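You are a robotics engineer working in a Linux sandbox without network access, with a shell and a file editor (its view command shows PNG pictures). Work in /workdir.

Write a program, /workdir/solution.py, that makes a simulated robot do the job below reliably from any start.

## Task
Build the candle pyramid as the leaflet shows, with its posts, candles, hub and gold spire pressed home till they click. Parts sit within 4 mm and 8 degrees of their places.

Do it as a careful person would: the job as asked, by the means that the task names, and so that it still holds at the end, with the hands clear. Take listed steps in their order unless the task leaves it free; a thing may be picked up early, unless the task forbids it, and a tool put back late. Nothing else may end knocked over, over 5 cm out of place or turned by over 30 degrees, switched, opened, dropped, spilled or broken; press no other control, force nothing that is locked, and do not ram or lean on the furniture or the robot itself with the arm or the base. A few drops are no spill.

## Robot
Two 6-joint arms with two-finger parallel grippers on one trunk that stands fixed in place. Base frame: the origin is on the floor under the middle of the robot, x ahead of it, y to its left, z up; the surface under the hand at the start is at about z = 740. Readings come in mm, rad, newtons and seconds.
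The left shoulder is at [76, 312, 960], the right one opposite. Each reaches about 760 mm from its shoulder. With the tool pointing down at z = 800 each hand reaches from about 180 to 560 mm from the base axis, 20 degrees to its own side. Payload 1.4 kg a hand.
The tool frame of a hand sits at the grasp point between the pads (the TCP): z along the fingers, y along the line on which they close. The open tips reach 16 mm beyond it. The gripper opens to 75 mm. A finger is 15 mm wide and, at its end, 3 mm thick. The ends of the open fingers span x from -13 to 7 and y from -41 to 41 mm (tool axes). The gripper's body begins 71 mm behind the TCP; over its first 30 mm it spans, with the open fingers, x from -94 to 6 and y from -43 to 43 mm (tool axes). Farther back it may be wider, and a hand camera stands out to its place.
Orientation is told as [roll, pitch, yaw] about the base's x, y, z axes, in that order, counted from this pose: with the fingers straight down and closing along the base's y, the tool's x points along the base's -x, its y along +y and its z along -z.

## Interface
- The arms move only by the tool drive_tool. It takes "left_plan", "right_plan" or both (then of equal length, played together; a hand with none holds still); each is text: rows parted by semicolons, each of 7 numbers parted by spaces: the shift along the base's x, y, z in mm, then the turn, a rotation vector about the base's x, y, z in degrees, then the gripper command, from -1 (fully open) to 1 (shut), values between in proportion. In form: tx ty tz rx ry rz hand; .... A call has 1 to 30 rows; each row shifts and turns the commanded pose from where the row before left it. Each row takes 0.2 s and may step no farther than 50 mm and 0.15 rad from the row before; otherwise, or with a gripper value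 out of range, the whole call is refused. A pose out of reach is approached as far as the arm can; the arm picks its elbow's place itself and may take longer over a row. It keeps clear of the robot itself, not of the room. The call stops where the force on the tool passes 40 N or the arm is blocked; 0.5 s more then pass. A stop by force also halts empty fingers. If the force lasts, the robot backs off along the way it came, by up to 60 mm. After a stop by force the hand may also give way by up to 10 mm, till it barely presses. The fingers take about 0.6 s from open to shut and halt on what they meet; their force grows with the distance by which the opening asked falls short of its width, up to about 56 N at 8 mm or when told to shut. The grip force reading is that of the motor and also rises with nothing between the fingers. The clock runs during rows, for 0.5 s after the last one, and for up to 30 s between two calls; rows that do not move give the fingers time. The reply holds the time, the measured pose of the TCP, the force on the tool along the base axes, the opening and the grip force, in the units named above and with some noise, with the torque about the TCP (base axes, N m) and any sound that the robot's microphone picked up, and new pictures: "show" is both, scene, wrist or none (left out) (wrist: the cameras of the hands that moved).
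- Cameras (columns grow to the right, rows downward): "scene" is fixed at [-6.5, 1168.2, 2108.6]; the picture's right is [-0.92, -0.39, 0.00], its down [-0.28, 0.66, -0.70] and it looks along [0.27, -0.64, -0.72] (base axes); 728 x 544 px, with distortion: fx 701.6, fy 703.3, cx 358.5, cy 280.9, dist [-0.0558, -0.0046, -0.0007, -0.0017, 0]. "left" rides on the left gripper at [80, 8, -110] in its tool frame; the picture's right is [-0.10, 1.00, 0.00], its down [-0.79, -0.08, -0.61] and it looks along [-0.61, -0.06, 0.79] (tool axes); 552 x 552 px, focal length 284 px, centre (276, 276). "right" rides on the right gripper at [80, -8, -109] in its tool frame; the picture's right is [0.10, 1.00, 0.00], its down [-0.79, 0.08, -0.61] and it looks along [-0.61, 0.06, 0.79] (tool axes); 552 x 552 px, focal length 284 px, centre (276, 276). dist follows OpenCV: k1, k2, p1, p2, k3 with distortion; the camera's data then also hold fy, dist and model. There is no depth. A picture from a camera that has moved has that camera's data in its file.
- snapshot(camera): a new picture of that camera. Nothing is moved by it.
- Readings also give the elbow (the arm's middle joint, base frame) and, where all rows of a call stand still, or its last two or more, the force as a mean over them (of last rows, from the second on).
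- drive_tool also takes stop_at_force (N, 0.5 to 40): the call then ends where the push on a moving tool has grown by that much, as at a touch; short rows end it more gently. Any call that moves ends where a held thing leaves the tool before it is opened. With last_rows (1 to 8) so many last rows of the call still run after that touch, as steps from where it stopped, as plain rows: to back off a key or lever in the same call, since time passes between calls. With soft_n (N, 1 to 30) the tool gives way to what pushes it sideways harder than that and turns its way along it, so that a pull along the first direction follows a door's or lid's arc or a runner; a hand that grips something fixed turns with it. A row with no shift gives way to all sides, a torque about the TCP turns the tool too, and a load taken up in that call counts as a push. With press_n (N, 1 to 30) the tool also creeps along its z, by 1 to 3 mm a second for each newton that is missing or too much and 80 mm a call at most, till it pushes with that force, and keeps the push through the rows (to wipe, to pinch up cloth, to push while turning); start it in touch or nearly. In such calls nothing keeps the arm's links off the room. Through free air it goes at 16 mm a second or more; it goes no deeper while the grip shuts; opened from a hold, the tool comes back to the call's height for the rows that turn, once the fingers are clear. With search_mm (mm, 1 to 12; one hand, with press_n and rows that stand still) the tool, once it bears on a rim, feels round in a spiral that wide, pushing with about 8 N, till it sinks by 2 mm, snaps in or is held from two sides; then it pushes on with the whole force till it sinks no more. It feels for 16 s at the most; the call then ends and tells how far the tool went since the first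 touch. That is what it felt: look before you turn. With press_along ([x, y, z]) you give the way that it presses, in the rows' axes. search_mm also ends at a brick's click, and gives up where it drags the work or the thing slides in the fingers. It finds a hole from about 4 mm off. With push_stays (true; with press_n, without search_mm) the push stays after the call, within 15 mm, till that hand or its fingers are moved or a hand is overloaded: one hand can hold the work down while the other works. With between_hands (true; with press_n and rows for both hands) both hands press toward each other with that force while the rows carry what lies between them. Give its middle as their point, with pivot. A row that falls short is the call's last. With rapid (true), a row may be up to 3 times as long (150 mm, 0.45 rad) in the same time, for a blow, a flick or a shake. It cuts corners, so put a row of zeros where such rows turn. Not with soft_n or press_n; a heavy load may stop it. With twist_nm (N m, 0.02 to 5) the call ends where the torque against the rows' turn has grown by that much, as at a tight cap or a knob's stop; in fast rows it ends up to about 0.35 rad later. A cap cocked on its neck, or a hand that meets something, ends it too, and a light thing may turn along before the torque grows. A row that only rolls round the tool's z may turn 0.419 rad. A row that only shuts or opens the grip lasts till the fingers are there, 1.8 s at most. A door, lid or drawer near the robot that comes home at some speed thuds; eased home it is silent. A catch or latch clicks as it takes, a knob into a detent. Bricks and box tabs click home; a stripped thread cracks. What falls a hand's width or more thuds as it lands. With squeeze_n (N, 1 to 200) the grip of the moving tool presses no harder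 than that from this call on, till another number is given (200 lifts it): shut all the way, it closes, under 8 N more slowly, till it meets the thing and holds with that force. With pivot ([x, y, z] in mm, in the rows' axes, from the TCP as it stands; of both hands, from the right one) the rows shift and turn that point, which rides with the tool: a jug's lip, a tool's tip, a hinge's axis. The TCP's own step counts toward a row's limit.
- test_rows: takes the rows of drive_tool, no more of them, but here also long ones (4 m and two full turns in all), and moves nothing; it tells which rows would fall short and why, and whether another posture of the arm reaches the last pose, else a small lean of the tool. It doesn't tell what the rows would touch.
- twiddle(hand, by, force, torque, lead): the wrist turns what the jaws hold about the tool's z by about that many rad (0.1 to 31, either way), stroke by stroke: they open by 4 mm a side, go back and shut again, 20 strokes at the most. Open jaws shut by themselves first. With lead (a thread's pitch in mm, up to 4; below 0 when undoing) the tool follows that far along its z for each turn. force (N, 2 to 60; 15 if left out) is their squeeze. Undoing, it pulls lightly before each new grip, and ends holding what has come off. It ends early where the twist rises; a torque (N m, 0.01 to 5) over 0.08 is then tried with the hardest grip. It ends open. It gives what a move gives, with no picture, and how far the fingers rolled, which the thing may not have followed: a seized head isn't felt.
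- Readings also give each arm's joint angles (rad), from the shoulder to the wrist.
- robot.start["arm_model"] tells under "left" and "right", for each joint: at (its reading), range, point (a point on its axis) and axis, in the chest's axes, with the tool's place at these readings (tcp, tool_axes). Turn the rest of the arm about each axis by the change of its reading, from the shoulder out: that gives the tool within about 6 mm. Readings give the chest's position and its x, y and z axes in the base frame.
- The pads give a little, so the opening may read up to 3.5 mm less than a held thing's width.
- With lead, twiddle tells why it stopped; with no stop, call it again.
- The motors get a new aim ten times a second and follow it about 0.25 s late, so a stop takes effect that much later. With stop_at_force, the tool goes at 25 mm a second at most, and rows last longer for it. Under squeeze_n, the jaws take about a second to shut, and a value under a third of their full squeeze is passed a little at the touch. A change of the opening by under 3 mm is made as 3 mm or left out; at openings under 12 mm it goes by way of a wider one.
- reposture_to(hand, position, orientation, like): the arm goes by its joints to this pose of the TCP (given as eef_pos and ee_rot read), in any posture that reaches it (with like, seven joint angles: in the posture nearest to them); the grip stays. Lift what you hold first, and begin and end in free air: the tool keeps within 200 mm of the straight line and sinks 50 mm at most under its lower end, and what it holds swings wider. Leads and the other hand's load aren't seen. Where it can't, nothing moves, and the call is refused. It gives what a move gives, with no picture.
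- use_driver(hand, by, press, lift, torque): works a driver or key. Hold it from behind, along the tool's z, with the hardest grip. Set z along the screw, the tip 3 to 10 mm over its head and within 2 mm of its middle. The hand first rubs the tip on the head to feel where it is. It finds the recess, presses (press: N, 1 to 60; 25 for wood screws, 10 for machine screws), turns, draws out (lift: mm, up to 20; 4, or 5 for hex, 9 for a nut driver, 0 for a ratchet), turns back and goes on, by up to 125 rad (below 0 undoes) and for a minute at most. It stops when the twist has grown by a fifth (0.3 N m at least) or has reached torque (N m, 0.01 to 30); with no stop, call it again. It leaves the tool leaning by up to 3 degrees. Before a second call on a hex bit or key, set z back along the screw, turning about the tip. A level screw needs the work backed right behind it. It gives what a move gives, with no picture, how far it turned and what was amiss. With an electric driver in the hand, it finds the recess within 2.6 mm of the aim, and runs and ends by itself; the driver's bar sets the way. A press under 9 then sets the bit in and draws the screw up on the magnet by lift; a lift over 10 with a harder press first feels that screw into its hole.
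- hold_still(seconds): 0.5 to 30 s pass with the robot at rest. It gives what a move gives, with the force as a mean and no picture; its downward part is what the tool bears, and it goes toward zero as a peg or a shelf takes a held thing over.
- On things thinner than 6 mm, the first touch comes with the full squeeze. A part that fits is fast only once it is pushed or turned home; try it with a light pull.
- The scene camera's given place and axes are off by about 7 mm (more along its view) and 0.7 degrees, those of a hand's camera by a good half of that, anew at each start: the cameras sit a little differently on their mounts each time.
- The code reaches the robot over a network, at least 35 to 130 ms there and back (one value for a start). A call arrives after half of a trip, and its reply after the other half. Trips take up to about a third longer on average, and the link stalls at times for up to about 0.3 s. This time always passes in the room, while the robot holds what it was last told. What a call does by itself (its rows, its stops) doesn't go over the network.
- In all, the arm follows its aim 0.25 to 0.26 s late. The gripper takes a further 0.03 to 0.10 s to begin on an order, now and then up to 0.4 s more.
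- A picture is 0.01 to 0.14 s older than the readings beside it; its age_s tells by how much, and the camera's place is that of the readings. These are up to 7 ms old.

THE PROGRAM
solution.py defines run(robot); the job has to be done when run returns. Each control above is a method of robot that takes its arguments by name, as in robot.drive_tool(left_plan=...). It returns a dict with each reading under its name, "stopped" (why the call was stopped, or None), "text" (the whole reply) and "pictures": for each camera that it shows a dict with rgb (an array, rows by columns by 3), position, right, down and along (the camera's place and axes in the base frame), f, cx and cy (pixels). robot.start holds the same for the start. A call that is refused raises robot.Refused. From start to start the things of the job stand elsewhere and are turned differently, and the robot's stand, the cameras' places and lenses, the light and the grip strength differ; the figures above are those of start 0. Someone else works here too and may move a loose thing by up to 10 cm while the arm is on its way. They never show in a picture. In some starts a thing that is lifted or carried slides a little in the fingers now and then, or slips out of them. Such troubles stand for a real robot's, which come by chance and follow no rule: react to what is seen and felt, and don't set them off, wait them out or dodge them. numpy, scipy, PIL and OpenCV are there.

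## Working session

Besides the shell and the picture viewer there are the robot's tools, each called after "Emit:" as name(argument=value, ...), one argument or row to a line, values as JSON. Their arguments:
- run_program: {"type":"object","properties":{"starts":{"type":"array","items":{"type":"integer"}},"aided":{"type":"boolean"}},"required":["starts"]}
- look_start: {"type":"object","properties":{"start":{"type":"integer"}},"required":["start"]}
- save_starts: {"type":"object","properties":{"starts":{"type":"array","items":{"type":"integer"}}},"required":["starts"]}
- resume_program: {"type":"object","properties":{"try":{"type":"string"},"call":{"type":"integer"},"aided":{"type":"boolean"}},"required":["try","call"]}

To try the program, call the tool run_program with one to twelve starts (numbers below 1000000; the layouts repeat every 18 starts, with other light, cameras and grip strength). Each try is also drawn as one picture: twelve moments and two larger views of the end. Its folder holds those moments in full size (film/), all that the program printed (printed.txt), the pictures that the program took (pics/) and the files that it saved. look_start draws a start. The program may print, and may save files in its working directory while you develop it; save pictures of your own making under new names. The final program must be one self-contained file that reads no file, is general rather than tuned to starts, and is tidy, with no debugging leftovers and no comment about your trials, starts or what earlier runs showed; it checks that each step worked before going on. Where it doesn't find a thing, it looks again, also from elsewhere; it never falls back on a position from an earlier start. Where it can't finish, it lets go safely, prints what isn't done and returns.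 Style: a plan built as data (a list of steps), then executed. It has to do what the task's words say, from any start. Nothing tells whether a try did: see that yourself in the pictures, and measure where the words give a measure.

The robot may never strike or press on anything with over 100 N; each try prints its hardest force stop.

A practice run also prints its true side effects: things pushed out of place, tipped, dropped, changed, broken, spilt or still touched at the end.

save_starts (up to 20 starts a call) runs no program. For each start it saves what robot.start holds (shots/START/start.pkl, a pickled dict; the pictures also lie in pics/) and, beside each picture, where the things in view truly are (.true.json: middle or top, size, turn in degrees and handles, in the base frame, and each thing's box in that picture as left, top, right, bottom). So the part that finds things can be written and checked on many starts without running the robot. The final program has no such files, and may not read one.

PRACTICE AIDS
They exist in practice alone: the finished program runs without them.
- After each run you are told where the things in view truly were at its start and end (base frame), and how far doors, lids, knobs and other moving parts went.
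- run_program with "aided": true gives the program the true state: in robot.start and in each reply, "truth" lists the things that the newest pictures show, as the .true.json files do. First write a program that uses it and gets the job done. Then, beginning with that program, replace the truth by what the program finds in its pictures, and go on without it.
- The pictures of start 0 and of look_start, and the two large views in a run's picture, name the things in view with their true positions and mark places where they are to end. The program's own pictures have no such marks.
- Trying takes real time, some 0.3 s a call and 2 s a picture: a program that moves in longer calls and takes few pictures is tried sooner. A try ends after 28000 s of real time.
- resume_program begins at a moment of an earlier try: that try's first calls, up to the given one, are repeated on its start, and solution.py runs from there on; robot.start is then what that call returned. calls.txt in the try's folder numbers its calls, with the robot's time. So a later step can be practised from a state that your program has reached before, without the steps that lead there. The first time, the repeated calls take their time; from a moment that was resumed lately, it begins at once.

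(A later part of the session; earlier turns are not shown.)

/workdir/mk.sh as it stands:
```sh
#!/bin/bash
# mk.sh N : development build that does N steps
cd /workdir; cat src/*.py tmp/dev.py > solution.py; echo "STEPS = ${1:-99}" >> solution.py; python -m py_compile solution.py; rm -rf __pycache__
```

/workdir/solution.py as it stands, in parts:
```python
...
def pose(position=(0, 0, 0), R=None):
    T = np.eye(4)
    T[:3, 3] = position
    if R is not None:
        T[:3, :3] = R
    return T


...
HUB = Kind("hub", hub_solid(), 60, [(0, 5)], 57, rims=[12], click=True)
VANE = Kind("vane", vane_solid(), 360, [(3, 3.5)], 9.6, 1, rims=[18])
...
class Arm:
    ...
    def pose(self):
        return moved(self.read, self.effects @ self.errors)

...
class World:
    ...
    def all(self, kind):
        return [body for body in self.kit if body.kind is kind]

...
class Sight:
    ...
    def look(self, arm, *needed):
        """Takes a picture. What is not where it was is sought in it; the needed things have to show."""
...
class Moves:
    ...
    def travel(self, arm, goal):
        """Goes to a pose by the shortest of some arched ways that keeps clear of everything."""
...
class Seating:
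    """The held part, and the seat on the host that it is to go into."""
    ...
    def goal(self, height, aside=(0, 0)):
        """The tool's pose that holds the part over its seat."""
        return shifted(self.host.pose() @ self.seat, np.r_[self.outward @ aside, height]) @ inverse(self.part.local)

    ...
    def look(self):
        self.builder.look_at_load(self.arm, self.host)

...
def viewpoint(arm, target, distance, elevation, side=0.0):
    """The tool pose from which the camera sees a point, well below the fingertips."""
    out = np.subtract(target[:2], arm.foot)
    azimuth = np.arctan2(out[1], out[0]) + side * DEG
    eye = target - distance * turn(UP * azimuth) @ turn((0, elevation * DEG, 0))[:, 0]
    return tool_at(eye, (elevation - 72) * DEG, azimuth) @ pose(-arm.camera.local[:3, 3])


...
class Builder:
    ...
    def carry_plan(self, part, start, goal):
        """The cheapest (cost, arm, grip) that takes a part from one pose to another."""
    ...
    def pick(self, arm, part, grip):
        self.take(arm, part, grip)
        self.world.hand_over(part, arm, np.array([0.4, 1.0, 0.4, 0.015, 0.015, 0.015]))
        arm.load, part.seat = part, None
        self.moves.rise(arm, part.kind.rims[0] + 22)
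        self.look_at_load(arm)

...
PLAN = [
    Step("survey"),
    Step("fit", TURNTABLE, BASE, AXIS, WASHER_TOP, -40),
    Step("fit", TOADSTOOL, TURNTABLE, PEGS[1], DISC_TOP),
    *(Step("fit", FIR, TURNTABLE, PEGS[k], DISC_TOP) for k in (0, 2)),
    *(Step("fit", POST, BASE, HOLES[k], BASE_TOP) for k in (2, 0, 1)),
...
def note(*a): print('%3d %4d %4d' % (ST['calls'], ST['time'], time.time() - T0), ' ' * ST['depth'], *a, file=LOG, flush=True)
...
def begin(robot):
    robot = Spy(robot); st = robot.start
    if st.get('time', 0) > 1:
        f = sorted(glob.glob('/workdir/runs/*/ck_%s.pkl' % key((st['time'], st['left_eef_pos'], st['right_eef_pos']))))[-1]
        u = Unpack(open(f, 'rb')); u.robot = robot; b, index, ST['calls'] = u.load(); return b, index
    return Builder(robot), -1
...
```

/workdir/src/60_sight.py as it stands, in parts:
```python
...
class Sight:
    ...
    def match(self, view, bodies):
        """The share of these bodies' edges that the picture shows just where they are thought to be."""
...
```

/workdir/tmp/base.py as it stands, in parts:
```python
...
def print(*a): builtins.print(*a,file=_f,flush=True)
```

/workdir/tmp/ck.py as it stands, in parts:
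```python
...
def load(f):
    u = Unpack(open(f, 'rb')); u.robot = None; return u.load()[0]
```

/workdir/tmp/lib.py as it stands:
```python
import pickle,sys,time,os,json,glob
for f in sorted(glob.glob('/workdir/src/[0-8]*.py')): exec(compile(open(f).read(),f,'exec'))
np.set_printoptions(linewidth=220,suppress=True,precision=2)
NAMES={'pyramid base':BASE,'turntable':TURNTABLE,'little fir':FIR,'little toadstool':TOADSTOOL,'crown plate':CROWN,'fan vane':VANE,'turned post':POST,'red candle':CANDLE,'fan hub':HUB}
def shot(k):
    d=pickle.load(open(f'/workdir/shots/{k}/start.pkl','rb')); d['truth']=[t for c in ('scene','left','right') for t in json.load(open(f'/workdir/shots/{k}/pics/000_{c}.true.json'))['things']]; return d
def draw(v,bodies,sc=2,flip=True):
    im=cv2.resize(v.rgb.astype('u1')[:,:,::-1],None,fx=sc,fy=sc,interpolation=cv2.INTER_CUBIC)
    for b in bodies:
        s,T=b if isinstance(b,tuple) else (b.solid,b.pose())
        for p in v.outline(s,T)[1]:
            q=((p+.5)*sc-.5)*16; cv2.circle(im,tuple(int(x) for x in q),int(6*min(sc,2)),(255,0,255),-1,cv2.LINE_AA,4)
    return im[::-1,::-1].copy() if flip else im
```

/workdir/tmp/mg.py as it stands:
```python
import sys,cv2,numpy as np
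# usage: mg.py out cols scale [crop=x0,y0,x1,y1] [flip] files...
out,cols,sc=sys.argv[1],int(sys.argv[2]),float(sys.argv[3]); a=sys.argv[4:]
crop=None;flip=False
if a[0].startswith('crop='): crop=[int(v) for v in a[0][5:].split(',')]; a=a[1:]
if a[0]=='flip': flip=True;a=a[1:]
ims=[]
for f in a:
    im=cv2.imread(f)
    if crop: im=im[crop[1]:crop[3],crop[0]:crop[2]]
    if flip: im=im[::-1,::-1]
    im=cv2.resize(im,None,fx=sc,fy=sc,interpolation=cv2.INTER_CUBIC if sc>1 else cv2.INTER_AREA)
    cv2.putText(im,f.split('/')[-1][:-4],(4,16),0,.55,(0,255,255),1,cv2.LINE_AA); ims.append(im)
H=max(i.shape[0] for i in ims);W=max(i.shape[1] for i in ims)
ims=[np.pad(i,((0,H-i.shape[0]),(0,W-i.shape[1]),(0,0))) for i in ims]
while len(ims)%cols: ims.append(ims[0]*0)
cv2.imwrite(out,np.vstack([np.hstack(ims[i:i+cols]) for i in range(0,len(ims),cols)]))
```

```bash
cd /workdir && cat > tmp/sm.py <<'EOF'
# per step: calls / touches / troubles
import sys, re
for d in sys.argv[1:]:
    out = []; cur = None
    for l in open(d + '/out.txt'):
        m = re.match(r'\s*(\d+)\s+(\d+)\s+(\d+) (.*)', l)
        if not m: continue
        c, t = int(m[1]), m[4].strip()
        if t.startswith('=== STEP'):
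            w = t.split(); cur = dict(n=w[2] + (w[5] if len(w) > 5 else w[3])[:3], c0=c, c=c, touch=0, tr=0, seat=False, last=''); out.append(cur)
        if cur is None: continue
        cur['c'] = c
        if t.startswith('enter'): cur['seat'] = True
        if t.startswith(('bottom_out', 'recover')): cur['seat'] = False
        if cur['seat'] and t.startswith('line') and cur['last'].startswith('look'): cur['touch'] += 1
        if t.startswith('TROUBLE'): cur['tr'] += 1
        if not t.startswith('!!'): cur['last'] = t
    print(d[5:], ' '.join('%s@%d:%d%s' % (s['n'], s['c0'], s['touch'], '!' * s['tr']) for s in out), 'real', m[3] if m else '')
EOF
python tmp/sm.py runs/017_start*; cat > tmp/lg.sh <<'EOF'
#!/bin/bash
# lg.sh run from to : the log between two call numbers
awk -v a=$2 -v b=$3 '$1+0>=a && $1+0<=b {$2="";$3=""; print}' /workdir/runs/$1/out.txt | sed -e 's/  */ /g' -e 's/\[ /[/g' -e 's/np.float64//' | cut -c1-${4:-150}
EOF
chmod +x tmp/lg.sh; grep -h '!!' runs/017_start*/out.txt | cut -c15-250 | sed 's/^ *//' | sort | uniq -c | sort -rn | head -20
```

```text
017_start0 0sur@0:0 1tur@20:1 2toa@46:1 3fir@68:1 4fir@115:1 5pos@165:1 6pos@192:1 7pos@214:2 8can@245:1 9can@288:1 10can@311:1 11cro@336:2 12hub@366:1 13van@396:30!!!! real 3278
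017_start12 0sur@0:0 1tur@20:1 2toa@44:1 3fir@146:1 4fir@178:1 5pos@236:1 6pos@260:11!!! 7pos@380:1 8can@408:1 9can@458:1 10can@486:1 11cro@518:1!!!! real 2227
017_start3 0sur@0:0 1tur@20:1! 2toa@50:1 3fir@70:1 4fir@119:1 5pos@164:1 6pos@191:2 7pos@219:1 8can@242:1 9can@267:1 10can@295:1 11cro@320:2 12hub@349:1 13van@376:9!!!! real 2106
017_start5 0sur@0:0 1tur@20:1 2toa@45:2 3fir@75:1 4fir@123:1 5pos@169:1 6pos@196:1 7pos@220:1 8can@243:1 9can@266:1 10can@294:1 11cro@321:2! 12hub@362:1 13van@394:0!!!! real 1629
017_start9 0sur@0:0 1tur@20:1 2toa@47:1 3fir@69:1 4fir@115:1 5pos@161:1 6pos@184:1 7pos@205:1 8can@230:1 9can@268:1 10can@290:1 11cro@316:2 12hub@344:1 13van@375:20!!!! real 3281
    163 !! stops so far: 3
     52 !! stops so far: 1
     30 !! heard: snap
      9 !! stops so far: 2
      7 !! heard: pop
      5 !! heard: snap / stops so far: 3
      2 !! right hand out of reach, approached as far as the arm can: row 3 (row 3: the arm would meet the robot's body; short by 7.0 mm and 0.0 rad)
      1 !! stops so far: 3 / stopped in row 3 (left hand): the arm was blocked; the commanded pose is now the measured one
      1 !! stops so far: 2 / stopped in row 3 (left hand): the arm was blocked; the commanded pose is now the measured one
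      1 !! stops so far: 1 / stopped in row 17 (right hand): the arm was blocked; the commanded pose is now the measured one
      1 !! right hand out of reach, approached as far as the arm can: row 3 (row 3: the arm would meet the robot's body; short by 6.0 mm and 0.0 rad)
      1 !! right hand out of reach, approached as far as the arm can: row 1 (row 1: the arm would meet the robot's body; short by 4.0 mm and 0.017 rad)
      1 !! heard: snap, pop
      1 !! heard: snap / stops so far: 1 / stopped in row 3 (left hand): the arm was blocked; the commanded pose is now the measured one
      1 !! heard: pop, pop
      1 !! heard: pop / stops so far: 3
```

```bash
cd /workdir && tmp/lg.sh 017_start3 349 476 | grep -v "stops so far" | head -150
```

```text
349 CHECKPOINT before step 12 call 349 real 1405 s
349 === STEP 12 fit the hub
349 fit fit the hub
349 pick right hub <-1.9 5.1 21.7 p37 h-69>
349 take right hub <-1.9 5.1 21.7 p37 h-69>
350 travel right <497.1 -478.1 807.1 p36 h-81> [0.39 -1.84 -0.97] q3 1.54
351 look right hub 0.82/148
352 line <496.0 -477.5 775.8 p36 h-81> err [-0.02 -0.97 0.59] F [-0.3 0. 0.5]
353 look right hub 0.85/132
354 line <495.9 -477.6 761.8 p36 h-81> err [-1.56 0.06 0.09] F [-0.2 0. -0.1]
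355 grip 0.00 gap 56.2 F [-0.33 0.6 2.72]
356 line <494.3 -477.8 795.3 p36 h-81> err [-0.62 0.3 -3.75] F [0.7 -0.2 -1.2]
357 look right hub 0.74/124 hand [8.53 0.13 20.21]
357 seating
358 travel right <452.8 -24.7 969.6 p36 h55> [-1.2 -1.24 -3.16] q3 1.44
359 look right hub 0.76/121 turnta 0.87/36 base 0.90/37 OFF [-2.56 -0.64 33.04] tilt 0.3 hand [8.65 -0.01 20.15]
359 enter 12 11
361 look right hub 0.74/119 turnta 0.86/20 base 0.90/41 OFF [-1.72 0.23 12.15] tilt 0.6 hand [8.73 -0.05 20.1 ]
362 line <451.6 -24.8 940.1 p37 h55> err [0.03 0.06 -0.23] F [0.2 0.2 0.6] OFF [-1.66 0.27 6.27] tilt 0.6
363 line <451.6 -24.7 932.1 p37 h55> err [0.94 1.02 4.19] F [-0.5 -0.7 4.2] OFF [-0.17 0.52 2.71] tilt 0.9
363 bottom_out
364 coax F [-0.1 -0.1 4.8] OFF [0.22 -0.29 2.59] tilt 1.2
365 coax F [-0.2 -0.9 4.2] OFF [0.64 -0.34 2.58] tilt 1.3
366 coax F [1.1 -0.6 4.5] OFF [0.7 -0.53 2.64] tilt 1.6
367 coax F [0.1 0.5 4.8] OFF [0.9 -1.01 2.73] tilt 1.7
368 coax F [-0.8 -1.1 3.6] OFF [1.1 -1.87 2.32] tilt 1.9
369 push 7 F [-1.2 -1.8 9.2] gap 56.2 OFF [-0.39 -2.41 0.37] tilt 1.4
370 push 12 F [-0.2 -0.7 13.6] gap 56.2 OFF [-1.67 -1.92 -1.32] tilt 1.1
371 !! heard: snap
371 push 16 F [-2.8 -1.5 17.4] gap 56.2 OFF [-2.59 -2.29 -3.81] tilt 0.8
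371 let_go right turntable
372 push 0.0 F [-0.8 -0.8 2.1] gap 56.2
373 grip 63.70 gap 64.1 F [-0.32 0.19 0.85]
374 line <454.1 -25.2 980.5 p38 h55> err [-0.24 -0.65 -1.13] F [0.7 0.5 0. ]
375 best_spin 0
375 look right hub 0.82/153 base 0.89/30
375 misfit 1.01 mm 0.3 deg
376 CHECKPOINT before step 13 call 376 real 1547 s
376 === STEP 13 fit the vane
376 fit fit the vane
376 turn_rotor -3.06
376 stroke_plan (0.84 right <-4.8 5.7 21.0 p44 h-50> hub -1.57)
376 take right hub <-4.8 5.7 21.0 p44 h-50>
377 travel right <454.2 -27.3 979.4 p44 h75> [0.47 -0.65 0.72] q3 1.41
378 look right hub 0.80/152 base 0.85/40
379 line <454.4 -27.0 947.8 p43 h75> err [0.75 0.48 1.42] F [-1.2 0. 1.5]
380 look right hub 0.70/140 base 0.80/50
381 line <454.2 -27.1 933.8 p43 h75> err [-1.06 1.84 0.86] F [-0.5 0.1 0.1]
383 grip 0.00 gap 56.2 F [-0.61 -0.81 1.64]
385 line <450.1 -17.3 934.8 p43 h-14> err [-1.36 -2.37 -0.47] F [-1.6 -2.3 -0.2]
386 push 0.0 F [-1.4 -0.8 -0.2] gap 56.2
387 grip 63.70 gap 64.1 F [-0.13 -0.42 -0.32]
388 line <449.1 -20.3 979.8 p43 h-13> err [-0.92 -1.31 -0.68] F [-0.3 -0.8 -0.8]
389 best_spin 0
389 look right hub 0.67/160 base 0.84/24
389 pick right vane <-4.4 0.0 19.5 p44 h0>
389 take right vane <-4.4 0.0 19.5 p44 h0>
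390 travel right <338.6 -406.9 828.9 p42 h0> [2.49 -1.51 2.47] q3 2.67
391 look right vane 0.46/56 base 0.81/25
392 line <338.6 -406.9 798.0 p42 h0> err [-2.16 -0.96 -3.73] F [0.8 0.1 1.7]
393 mend vane ((0.38380473604528353), 46) <342.3 -407.4 764.3 p2 h0>
393 look right vane 0.38/46 base 0.72/20
394 line <338.5 -406.9 783.9 p42 h0> err [-0.54 0.41 -2.83] F [-0.2 -0.4 0.7]
396 grip 0.00 gap 9.0 F [0. -0.03 1.39]
397 line <338.2 -406.6 823.1 p42 h0> err [0.66 0.01 1.33] F [-0.8 0.3 -1.4]
398 look right vane 0.53/37 base 0.75/29 hand [9.74 0.39 16.75]
398 seating
399 travel right <468.1 -11.4 997.3 p43 h36> [-4.65 -1.34 6.38] q3 1.44
400 look right vane 0.60/34 hub 0.85/175 OFF [-5.48 3.01 47.98] tilt 1.1 hand [10.1 0.28 16.82]
400 enter 18 11
402 look right vane 0.66/37 hub 0.83/165 base 0.86/17 OFF [-2.1 -2.76 27.45] tilt 0.9 hand [10.28 0.3 16.79]
404 look right vane 0.62/32 hub 0.83/164 base 0.83/21 OFF [-1.59 -1.32 25.61] tilt 0.2 hand [10.31 0.37 16.9 ]
406 look right vane 0.67/35 hub 0.82/154 base 0.84/31 OFF [-1.95 0.7 21.33] tilt 0.1 hand [10.35 0.39 16.97]
407 line <466.4 -11.1 968.4 p43 h37> err [1.75 1.46 4.34] F [-0.4 -0.1 2.2] OFF [0.83 0.91 16.9 ] tilt 0.9
408 coax F [0.9 0.3 3. ] OFF [2.31 0.33 17.08] tilt 1.5
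410 best_spin 0
410 look right vane 0.52/39 hub 0.82/155 base 0.85/30 OFF [-1.84 -1.39 20.81] tilt 0.4 hand [10.43 0.36 17.08]
412 look right vane 0.56/38 hub 0.81/158 base 0.84/29 OFF [-1.7 -0.09 19.74] tilt 0.2 hand [10.44 0.37 17.14]
413 line <466.4 -12.0 968.5 p43 h37> err [1.81 1.4 4.34] F [0.6 0.2 1.7] OFF [1.04 0.03 16.89] tilt 0.9
414 coax F [0.2 -0.9 4.2] OFF [2.98 -0.87 16.64] tilt 1.6
416 best_spin 0
416 look right vane 0.63/35 hub 0.82/163 base 0.85/29 OFF [-0.49 -1.24 21.39] tilt 0.5 hand [10.5 0.36 17.13]
418 look right vane 0.56/42 hub 0.83/160 base 0.85/28 OFF [-0.2 1.19 21.73] tilt 0.1 hand [10.53 0.32 17.17]
420 look right vane 0.60/39 hub 0.81/155 base 0.85/27 OFF [0.24 0.36 20.63] tilt 0.3 hand [10.51 0.32 17.19]
421 line <467.6 -10.5 968.6 p43 h38> err [2.31 1.81 4.3 ] F [0.3 1. 2. ] OFF [3.8 0.49 16.88] tilt 1.2
422 coax F [-1. -0.2 3.7] OFF [5.61 -0.38 17.06] tilt 1.8
424 best_spin 0
424 look right vane 0.62/34 hub 0.82/150 base 0.84/30 OFF [-1.13 -0.57 20.85] tilt 0.3 hand [10.45 0.4 17.21]
425 line <467.1 -12.0 968.6 p43 h37> err [1.89 1.57 4.21] F [-0.5 -0.5 1.3] OFF [1.77 -0.41 16.76] tilt 0.9
426 coax F [0. 0.4 3.2] OFF [3.36 -0.48 17.04] tilt 1.3
428 best_spin 0
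428 look right vane 0.58/34 hub 0.81/157 base 0.85/29 OFF [-1.76 -0.52 21.48] tilt 0.1 hand [10.41 0.43 17.24]
429 line <466.4 -12.3 968.6 p43 h37> err [2.68 1.96 4.48] F [1.2 -0.1 2.2] OFF [2.09 -0.47 17.05] tilt 0.9
430 coax F [-0.8 -0.8 3.3] OFF [3.19 -0.74 16.93] tilt 1.2
432 best_spin 0
432 look right vane 0.65/37 hub 0.82/164 base 0.85/29 OFF [-0.43 1.39 20.35] tilt 0.3 hand [10.47 0.38 17.29]
433 line <466.5 -9.8 968.7 p42 h37> err [2.49 1.97 4.11] F [0.3 -0.5 3.2] OFF [3.3 1.55 16.67] tilt 0.7
434 coax F [0. -0.1 3.6] OFF [4.99 1.31 16.65] tilt 1.2
436 best_spin 0
436 look right vane 0.60/41 hub 0.82/154 base 0.85/27 OFF [1.15 -1.47 20.69] tilt 0.1 hand [10.56 0.34 17.26]
438 look right vane 0.61/36 hub 0.83/155 base 0.85/25 OFF [0.67 -0.98 20.85] tilt 0.2 hand [10.61 0.33 17.24]
439 line <468.8 -11.1 968.7 p43 h37> err [2.69 2.07 3.79] F [-0.2 -0.7 3.5] OFF [4.69 -0.85 16.36] tilt 0.8
440 coax F [0.7 -1.1 3.5] OFF [6.16 -1.08 16.64] tilt 1.2
442 best_spin 0
442 look right vane 0.60/38 hub 0.82/153 base 0.85/34 OFF [-4.17 1.2 19.19] tilt 0.3 hand [10.53 0.4 17.21]
444 look right vane 0.56/38 hub 0.83/157 base 0.85/31 OFF [-3.13 -0.25 20.32] tilt 0.3 hand [10.56 0.38 17.26]
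445 line <465.3 -13.1 968.7 p43 h37> err [2.3 2.26 3.92] F [-0.7 -0.6 1.6] OFF [0.61 0.25 16.49] tilt 0.8
446 coax F [-0.3 0.1 3.4] OFF [1.62 -0.04 16.77] tilt 1.1
448 best_spin 0
448 look right vane 0.60/44 hub 0.82/156 base 0.84/26 OFF [0.67 0.19 20.81] tilt 0.4 hand [10.6 0.34 17.25]
449 line <467.9 -10.2 968.7 p43 h37> err [2.79 2.36 4. ] F [0.1 -0.3 2. ] OFF [4.86 0.53 16.56] tilt 0.5
450 coax F [-0.9 0.2 1.2] OFF [5.1 0.27 13.84] tilt 0.9
451 line <470.9 -8.1 954.6 p44 h37> err [1.49 1.4 1.29] F [0.7 0.4 3. ] OFF [7.39 0.57 -0.17] tilt 1.2
451 bottom_out
452 push 3 F [-0.9 0.3 5.5] gap 9.0 OFF [7.17 0.1 -1.17] tilt 1.1
452 let_go right hub
453 push 0.0 F [-0.9 -0.1 2.9] gap 9.0
454 grip 16.50 gap 17.0 F [-0.42 -0.12 0.58]
455 line <473.3 -7.0 1001.3 p44 h37> err [0.15 -0.22 -5. ] F [0.1 -0.3 0.3]
456 best_spin 0
456 look right vane 0.55/46
456 misfit 6.08 mm 1.6 deg
456 TROUBLE the vane does not sit
456 recover vane
457 push 0.0 F [0.1 0.8 0.7] gap 17.0
458 line <473.8 -6.5 1045.5 p44 h37> err [-0.04 -0.8 -2.65] F [0.4 -0.8 0.1]
459 travel right <396.9 -49.1 941.0 p17 h35> [0.9 0.69 4.47] q3 1.36
460 look right base 0.69/189
460 search
460 fit fit the vane
460 turn_rotor -3.03
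460 pick right vane <-4.4 0.0 19.5 p44 h0>
460 take right vane <-4.4 0.0 19.5 p44 h0>
461 travel right <472.3 -7.6 1000.0 p44 h38> [0.14 -0.64 -0.71] q3 1.44
462 look right vane 0.50/53
463 line <472.3 -8.3 968.9 p45 h37> err [1.98 -0.23 1.19] F [0.6 0.2 0.3]
464 look right vane 0.49/45 base 0.88/10
465 line <472.3 -8.3 955.0 p44 h37> err [-0.19 0.44 0.83] F [-0.6 0.2 1. ]
466 grip 0.00 gap 9.2 F [0.4 0.24 1.11]
467 line <472.2 -7.7 995.7 p45 h37> err [-0.27 -0.68 -9.48] F [-1.1 -0.1 -1.8]
468 mend vane ((0.40521050290034755), 32) <474.8 -5.4 965.6 p0 h38>
468 look right vane 0.41/32 hub 0.04/162 hand [11.06 0.82 17.21]
468 seating
469 travel right <468.3 -12.1 998.4 p44 h37> [1.74 3.32 -5.78] q3 1.48
470 mend vane ((0.34989302449698695), 33) <473.5 -6.0 972.6 p0 h37>
470 mend hub ((0.038944515609328045), 164) <455.2 -21.3 912.9 p0 h37>
470 TROUBLE the hub does not show where it should
470 look right vane 0.35/33 hub 0.04/164 OFF [3.71 1.32 36.25] tilt 0.7 hand [11.07 0.82 17.13]
470 recover hub
471 push 0.0 F [-0.9 0.3 -1.2] gap 9.2
```

```bash
cd /workdir && python tmp/zoom.py tmp/a.png 5 55 vane runs/017_start3/p0400.pkl runs/017_start3/p0448.pkl runs/017_start3/p0456.pkl
```

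```text
(no output)
```

View /workdir/tmp/a.png

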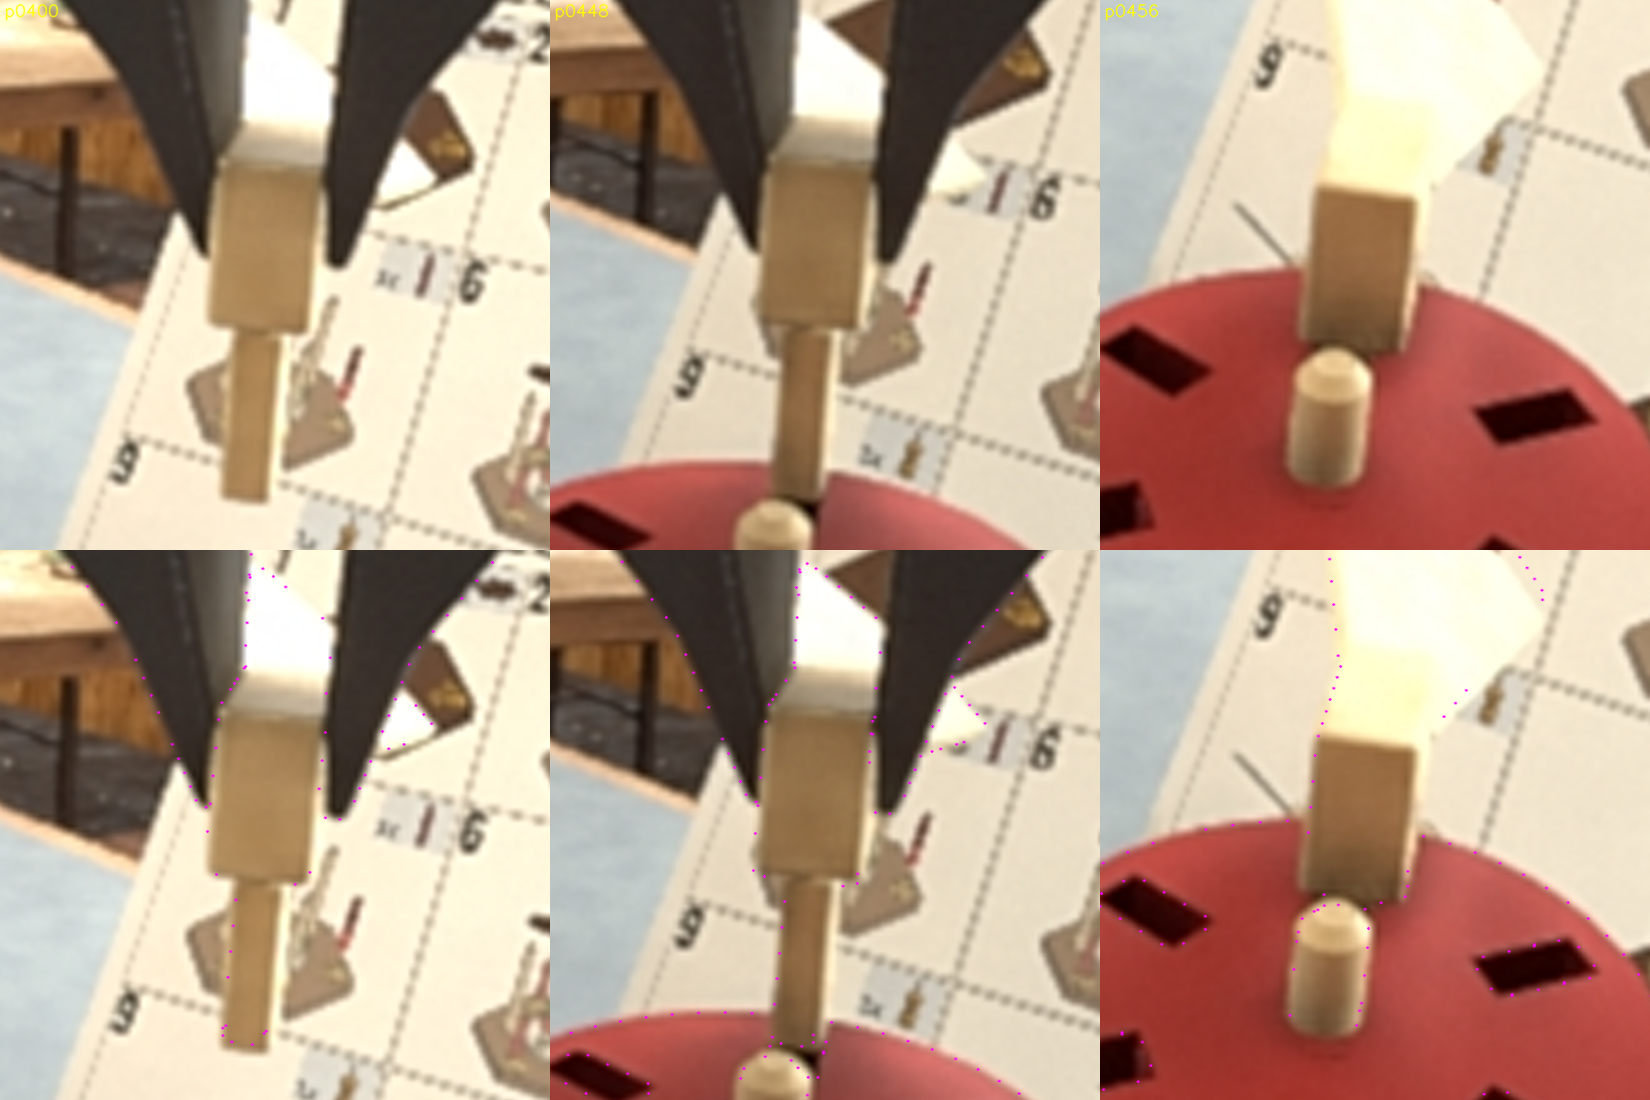

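```bash
cd /workdir && tmp/lg.sh 017_start0 396 640 | grep -E "pick|TROUBLE|misfit|bottom|let_go|turn_rotor|!!|recover|look right.*vane [0-9./]*( base.*)? *$" | cut -c1-110 | head -50; tmp/lg.sh 017_start9 375 640 | grep -E "pick|TROUBLE|misfit|bottom|let_go|turn_rotor|!! h|recover|push 3" | cut -c1-110 | head -40
```

```text
396 turn_rotor -3.10
396 pick right vane <-2.4 0.0 20.2 p37 h0>
398 look right vane 0.68/61 base 0.77/79
400 look right vane 0.57/42 base 0.72/81
404 look right vane 0.63/37 base 0.76/76 hand [9.03 0.02 16.8 ]
449 bottom_out
455 let_go right hub
459 look right vane 0.77/61
459 misfit 4.47 mm 2.2 deg
459 TROUBLE the vane does not sit
459 recover vane
463 turn_rotor -3.14
463 pick right vane <-4.4 0.0 19.5 p44 h0>
465 look right vane 0.70/60
467 look right vane 0.74/40 base 0.86/28
481 !! heard: pop
507 !! heard: pop
515 bottom_out
516 let_go right hub
520 look right vane 0.73/59
520 misfit 4.27 mm 1.0 deg
520 TROUBLE the vane does not sit
520 recover vane
524 turn_rotor 3.13
524 pick right vane <-2.4 0.0 20.2 p37 h0>
526 look right vane 0.69/64 base 0.72/63
528 look right vane 0.54/46 base 0.58/60
532 look right vane 0.61/36 base 0.70/57 hand [8.53 0.16 17.91]
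624 !! heard: pop
624 bottom_out
629 TROUBLE the vane does not go home
629 recover None
631 TROUBLE the vane lies badly in the fingers
375 turn_rotor -1.98
386 pick right vane <-4.4 0.0 19.5 p44 h0>
444 bottom_out
445 push 3 F [-1.4 -0.9 2.6] gap 9.0 OFF [5.17 -0.32 -0.45] tilt 0.8
445 let_go right hub
449 misfit 4.45 mm 1.3 deg
449 TROUBLE the vane does not sit
449 recover vane
455 turn_rotor -2.03
455 pick right vane <-4.4 0.0 19.5 p44 h0>
466 !! heard: pop, pop
468 !! heard: snap, pop
472 !! heard: pop
516 TROUBLE the right arm stopped short
516 recover None
521 TROUBLE the right arm did not get there
521 recover None
584 TROUBLE the hub does not show where it should
```

```bash
cd /workdir && tmp/lg.sh 017_start0 46 70 | cut -c1-130 | tail -22; ls runs/017_start0/v04*.jpg | xargs -n1 basename | tr '\n' ' '; python tmp/mg.py tmp/m.jpg 3 0.5 runs/017_start0/v0{067,395,459,461,520,522}.jpg 2>&1 | tail -1
```

```text
56 enter 7 11
58 look left toadst 0.84/57 turnta 0.62/125 base 0.77/236 OFF [-0.57 1.47 9.87] tilt 0.5 hand [17.97 0.29 29.25]
60 look left toadst 0.83/55 turnta 0.69/111 base 0.76/241 OFF [-1.85 0.67 8.27] tilt 0.2 hand [17.94 0.32 29.24]
61 line <420.5 -22.6 804.9 p44 h-38> err [-0.33 -0.67 0.25] F [-0.3 0.1 -0.1] OFF [-1.65 -0.07 1.74] tilt 0.2
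62 line <420.1 -23.3 801.9 p44 h-38> err [0.88 -0.43 1.49] F [0.3 0.4 1.2] OFF [-0.6 0.2 0.02] tilt 0.4
62 bottom_out
63 push 3 F [0.9 0.3 3.2] gap 23.0 OFF [-1.13 0.62 -0.65] tilt 0.4
63 let_go left turntable
64 push 0.0 F [-0.7 1.1 0.2] gap 23.0
65 grip 30.50 gap 29.9 F [0.38 0.02 0.25]
66 line <422.0 -23.3 848.8 p45 h-38> err [-1.64 0.25 -3.75] F [0. -0.3 -1. ]
67 best_spin 0
67 look left toadst 0.81/67 base 0.76/241
67 misfit 0.61 mm 0.8 deg
68 CHECKPOINT before step 3 call 68 real 263 s
68 === STEP 3 fit the fir
68 fit fit the fir
68 turn_rotor 1.09
68 stroke_plan (0.33 left <-4.2 3.5 101.7 p37 h-40> turntable 0.92)
68 take left turntable <-4.2 3.5 101.7 p37 h-40>
69 travel left <451.8 -40.5 960.6 p37 h-73> [-1.61 -1.17 1.52] q3 1.14
70 look left turnta 0.85/142 base 0.82/111
v0400.jpg v0404.jpg v0406.jpg v0408.jpg v0412.jpg v0416.jpg v0420.jpg v0424.jpg v0428.jpg v0430.jpg v0434.jpg v0438.jpg v0442.jpg v0446.jpg v0459.jpg v0463.jpg v0465.jpg v0467.jpg v0471.jpg v0473.jpg v0475.jpg v0479.jpg v0483.jpg v0487.jpg v0491.jpg v0495.jpg v0499.jpg 
```

View /workdir/runs/017_start0/film.png

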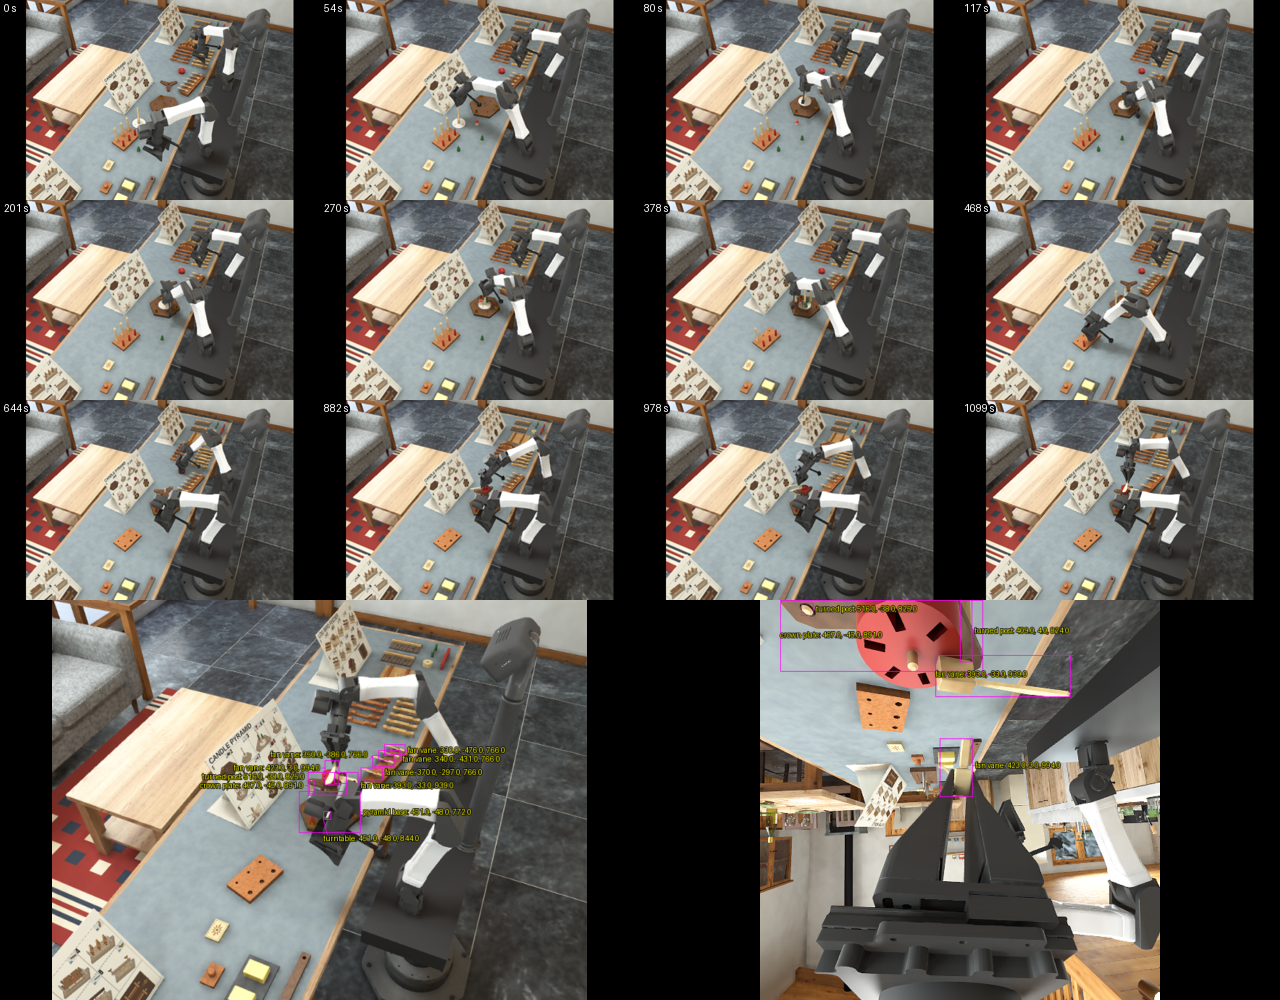

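```bash
cd /workdir && cat > tmp/tr.py <<'EOF'
# tr.py run name [from to]: changes in the true place of things
import sys, glob, pickle
last = None
for f in sorted(glob.glob(f'/workdir/runs/{sys.argv[1]}/p0*.pkl')):
    c = int(f[-8:-4])
    if len(sys.argv) > 3 and not int(sys.argv[3]) <= c <= int(sys.argv[4]): continue
    t = [(*(round(x) for x in t['centre']), t.get('yaw'), t.get('tilt')) for t in pickle.load(open(f, 'rb'))[6] if sys.argv[2] in t['name']]
    if t and t != last: print(c, *t, end=' | '); last = t
print()
EOF
python tmp/tr.py 017_start0 toadst 380 640; python tmp/tr.py 017_start0 turntable 440 520;  python tmp/tr.py 017_start0 post 440 640; tmp/lg.sh 017_start0 446 459 130;  tmp/lg.sh 017_start0 469 483 130
```

```text
380 (481, -43, 791, 126.0, 0) | 412 (480, -43, 791, 126.0, 0) | 416 (480, -43, 791, 125.0, 0) | 420 (480, -44, 791, 125.0, 0) | 438 (480, -44, 791, 124.0, 0) | 495 (480, -44, 791, 123.0, 0) | 505 (480, -45, 791, 123.0, 0) | 536 (481, -44, 791, 124.0, 2) | 550 (481, -43, 791, 124.0, 2) | 556 (480, -43, 791, 125.0, 2) | 558 (481, -43, 791, 125.0, 2) | 578 (481, -43, 791, 124.0, 2) | 582 (481, -44, 791, 124.0, 2) | 588 (481, -43, 791, 124.0, 2) | 590 (481, -43, 791, 125.0, 2) | 596 (481, -44, 791, 123.0, 2) | 600 (481, -43, 791, 124.0, 2) | 604 (481, -42, 791, 126.0, 2) | 606 (480, -39, 791, 132.0, 2) | 608 (473, -26, 791, 159.0, 2) | 610 (473, -26, 790, 158.0, 3) | 614 (473, -26, 790, 158.0, 2) | 617 (462, -18, 792, -177.0, 2) | 620 (382, -28, 772, -108.0, 83) | 
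442 (450, -49, 844, 55.0, 0) | 491 (450, -49, 844, 54.0, 0) | 
442 (409, 3, 824, -150.0, 0) (515, -39, 824, 179.0, 0) | 536 (409, 3, 824, -150.0, 0) (516, -37, 824, 179.0, 1) | 552 (409, 3, 824, -150.0, 0) (516, -38, 824, 179.0, 1) | 558 (409, 3, 824, -150.0, 0) (516, -37, 824, 179.0, 1) | 566 (409, 3, 824, -150.0, 0) (516, -37, 824, 179.0, 2) | 572 (409, 3, 824, -150.0, 0) (516, -37, 824, 179.0, 1) | 574 (409, 3, 824, -150.0, 0) (516, -37, 824, 179.0, 2) | 580 (409, 3, 824, -150.0, 0) (516, -37, 824, 179.0, 1) | 584 (409, 3, 824, -150.0, 0) (516, -37, 825, 179.0, 2) | 590 (409, 3, 824, -150.0, 0) (517, -36, 825, 179.0, 2) | 592 (409, 3, 824, -150.0, 0) (517, -36, 825, 180.0, 2) | 596 (409, 3, 824, -150.0, 0) (517, -37, 825, 179.0, 2) | 598 (409, 3, 824, -150.0, 0) (516, -37, 825, 179.0, 1) | 600 (409, 3, 824, -150.0, 0) (517, -36, 825, 180.0, 2) | 606 (409, 3, 824, -150.0, 0) (516, -37, 825, 179.0, 1) | 610 (409, 3, 824, -150.0, 0) (517, -36, 825, -180.0, 2) | 614 (409, 3, 824, -150.0, 0) (517, -36, 825, 180.0, 2) | 617 (409, 3, 824, -150.0, 0) (515, -39, 825, 179.0, 1) | 
446 best_spin 0
446 look right vane 0.62/40 hub 0.82/153 base 0.88/16 OFF [0.65 0.71 20.86] tilt 0.8 hand [10.14 -0.02 14.83]
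447 line <468.1 -34.3 967.0 p36 h39> err [0.47 0.55 2.97] F [-0.6 0.4 0.8] OFF [1.53 0.88 15.47] tilt 0.5
448 coax F [-0.1 0. -0.7] OFF [-0.6 0.31 8.18] tilt 1.5
449 line <467.5 -35.0 953.0 p35 h39> err [2.2 1.58 3.21] F [-0.5 -0.8 1.3] OFF [2.6 0.45 1.71] tilt 0.7
449 bottom_out
450 coax F [0. -0.6 0.3] OFF [3.76 0.2 1.69] tilt 0.4
451 coax F [2.3 0.7 2.4] OFF [4.79 -0.73 2.18] tilt 0.2
452 coax F [1.2 0.4 2.4] OFF [5.6 -0.92 1.77] tilt 0.1
453 coax F [-0.4 -1. 2.6] OFF [6.22 0.66 1.66] tilt 0.2
454 coax F [0.3 -0.3 3.8] OFF [6.55 0.88 1.75] tilt 0.3
455 push 3 F [-0.4 -0.1 4.4] gap 9.0 OFF [5.62 0.35 0.84] tilt 0.2
455 let_go right hub
456 push 0.0 F [-1.2 -0.6 -1.3] gap 9.0
457 grip 16.50 gap 16.0 F [-1.43 -0.95 -0.52]
458 line <472.4 -31.6 1001.4 p37 h39> err [2.42 0.74 3.07] F [-0.3 0.2 -0.1]
459 best_spin 0
459 look right vane 0.77/61
459 misfit 4.47 mm 2.2 deg
459 TROUBLE the vane does not sit
459 recover vane
469 grip 0.00 gap 8.8 F [0.08 0.65 0.89]
470 line <468.4 -35.4 997.9 p41 h39> err [1.78 1.45 -0.28] F [0.6 -0.3 -1.6]
471 look right vane 0.68/41 hand [11.23 -0.04 18.01]
471 seating
472 travel right <464.8 -37.5 999.3 p43 h39> [0.83 -1.39 -4.72] q3 1.57
473 look right vane 0.66/41 hub 0.82/167 OFF [-0.85 -2.46 36.79] tilt 0.9 hand [11.35 -0.04 17.76]
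473 enter 18 11
475 look right vane 0.66/38 hub 0.79/161 base 0.87/15 OFF [-1.08 -0.04 20.57] tilt 0.3 hand [11.36 -0. 17.82]
476 line <463.9 -37.9 969.8 p43 h39> err [1.82 1.17 4.56] F [1.3 -0.4 1.4] OFF [1.62 -0.03 17.12] tilt 0.6
477 coax F [-1.1 -0.4 2.1] OFF [3.18 -0.33 17.14] tilt 0.9
479 best_spin 0
479 look right vane 0.67/40 hub 0.79/161 base 0.88/11 OFF [-0.69 0.16 23.83] tilt 0.1 hand [11.39 -0.02 17.71]
480 line <463.9 -37.7 969.7 p43 h39> err [1.83 1.44 4.62] F [1. -0.3 1.6] OFF [2.09 0.32 17.17] tilt 0.5
481 !! heard: pop
481 coax F [-0.5 -0.3 1.3] OFF [4.4 -0.38 17.59] tilt 1.1
483 best_spin 0
483 look right vane 0.62/36 hub 0.79/156 base 0.81/15 OFF [-1.67 -0.79 20.97] tilt 0.4 hand [11.42 -0.01 17.67]
```

```bash
cd /workdir && tmp/lg.sh 017_start0 503 508 130; tmp/lg.sh 017_start0 600 631 130; python tmp/mg.py tmp/m.jpg 3 0.5 runs/017_start0/v0{479,483,536,608,617,620}.jpg
```

```text
503 coax F [-1.6 -0.8 0.1] OFF [2.53 -1.62 17.46] tilt 0.9
505 best_spin 0
505 look right vane 0.67/41 hub 0.80/167 OFF [1.38 -1. 23.22] tilt 0.3 hand [11.74 -0.06 17.1 ]
506 line <466.5 -37.4 969.6 p44 h38> err [3.55 2.37 5.13] F [-0.6 -0.2 4.1] OFF [6.42 -0.96 17.72] tilt 1.3
507 !! heard: pop
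507 coax F [-0.3 0.2 1.4] OFF [7.85 -1.17 17.82] tilt 1.7
600 look right vane 0.52/19 hub 0.81/140 base 0.79/16 OFF [-0.34 -0.96 16.53] tilt 2.3 hand [10.7 -0.36 15.82]
601 line <471.7 -33.1 967.6 p35 h37> err [-0.33 0.17 3.24] F [-2.9 -3. 21.4] OFF [-0.53 -0.69 15.74] tilt 2.4
602 coax F [-2.5 -2.1 13.5] OFF [0.31 -1.49 19.68] tilt 1.9
604 best_spin 0
604 look right vane 0.51/22 hub 0.82/144 base 0.78/16 OFF [-1.24 -2.29 17.05] tilt 2.7 hand [10.71 -0.25 15.61]
606 look right vane 0.56/24 hub 0.63/133 base 0.77/19 OFF [-7.19 -1.83 20.82] tilt 4.3 hand [10.72 -0. 15.57]
608 mend hub ((0.4382190898368224), 135) <454.4 -44.6 913.3 p2 h41>
608 look right vane 0.52/16 hub 0.44/135 base 0.87/42 OFF [-20.75 0.52 11.27] tilt 6.8 hand [11. -0.01 15.39]
610 mend vane ((0.5566776244470171), 30) <456.8 -39.6 953.8 p6 h44>
610 look right vane 0.56/30 hub 0.47/141 base 0.86/32 OFF [-17.02 -1.51 17.84] tilt 6.8 hand [13.01 -1.26 12.4 ]
611 line <459.3 -36.1 966.0 p33 h40> err [-1.19 0.55 2.05] F [-4.8 -4.9 23.9] OFF [-17.85 -0.37 14.56] tilt 6.9
612 coax F [-3.1 -2.2 11.9] OFF [-15.2 -0.35 19.44] tilt 6.1
614 best_spin 30
614 look right vane 0.51/24 hub 0.81/152 base 0.78/17 vane 0.32/53 OFF [-0.25 -8.82 15.82] tilt 2.7 hand [13.59 -1.27 11.8 ]
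617 mend hub ((0.7757729882409726), 156) <449.6 -47.3 915.1 p2 h93>
617 look right vane 0.48/27 hub 0.78/156 base 0.88/15 OFF [9.87 -5.18 12.66] tilt 3.8 hand [14.27 -1.39 11.04]
620 look right vane 0.60/22 hub 0.45/154 base 0.88/16 OFF [-8.55 1.28 12.92] tilt 1.9 hand [14.38 -1.46 10.99]
622 mend hub ((0.6948599822164009), 152) <450.1 -47.9 914.9 p1 h111>
622 look right vane 0.64/18 hub 0.69/152 base 0.88/22 vane 0.13/36 OFF [-3.76 -0.76 13.02] tilt 1.1 hand [14.79 -1.45 10.93]
623 line <439.9 -26.5 968.4 p37 h90> err [-0.6 0.33 0.24] F [4.3 1.3 3.4] OFF [-4.03 -0.2 12.74] tilt 1.1
624 !! heard: pop
624 line <439.3 -26.2 954.4 p37 h90> err [-0.27 1.74 13.56] F [3. -0.2 7.4] OFF [-2.09 1.52 11.97] tilt 1.7
624 bottom_out
625 coax F [0.3 -0.9 10.6] OFF [2.26 3.31 10.85] tilt 1.8
626 coax F [1.1 -1.6 11.3] OFF [4.5 4.16 10.6 ] tilt 2.3
627 coax F [-1.4 -2.4 8.3] OFF [5.22 5.52 10.93] tilt 3.3
628 coax F [0.9 -1.9 12. ] OFF [6.97 6.49 10.92] tilt 4.4
629 coax F [0.3 -2.2 10.9] OFF [7.8 7.79 10.87] tilt 6.2
629 TROUBLE the vane does not go home
629 recover None
630 push 0.0 F [-1.3 -2.9 4.9] gap 9.0
631 line <425.9 -32.1 1017.7 p45 h91> err [4.63 -1.13 0.49] F [0.9 0.9 -0.7]
631 fit fit the vane
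631 TROUBLE the vane lies badly in the fingers
631 GAVE UP
```

View /workdir/tmp/m.jpg

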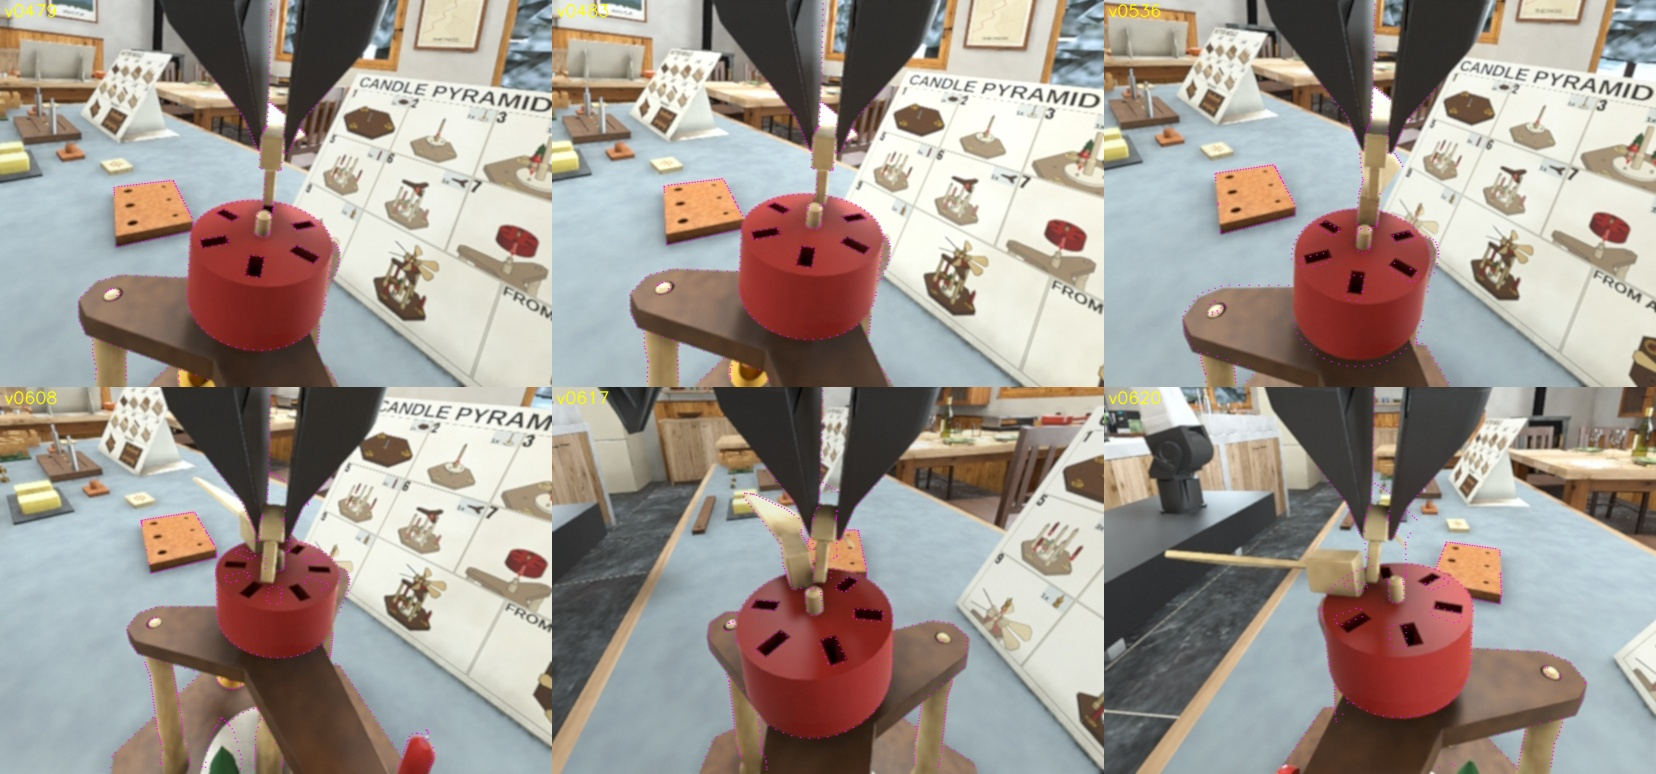

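```bash
cd /workdir && cat > tmp/x4.py <<'EOF'
def run(robot):
    b, first = begin(robot); w = b.world; step = PLAN[13]; L, R = b.arms
    try:
        host, parts = w.all(HUB)[0], w.all(VANE)
        cost, arm, grip, part = b.carry_plan(parts[2], parts[2].pose(), host.pose() @ PLAN[16].seat) + (parts[2],)
        b.pick(arm, part, grip)
        s = Seating(b, arm, host, PLAN[16].seat); ST['seat'] = s
        b.moves.travel(arm, s.goal(30)); s.look()
        target = part.pose()[:3, 3]
        for dist, elev, side in ((260, 22, 0), (200, 20, -12), (160, 10, -12), (160, 35, 10)):
            try:
                b.moves.travel(L, viewpoint(L, target, dist, elev, side)); b.sight.look(L, part)
            except Trouble: pass
    except Exception:
        note(traceback.format_exc()); print(traceback.format_exc()[-300:])
EOF
./mk.sh 1; cat tmp/x4.py >> solution.py
```

```text
(no output)
```

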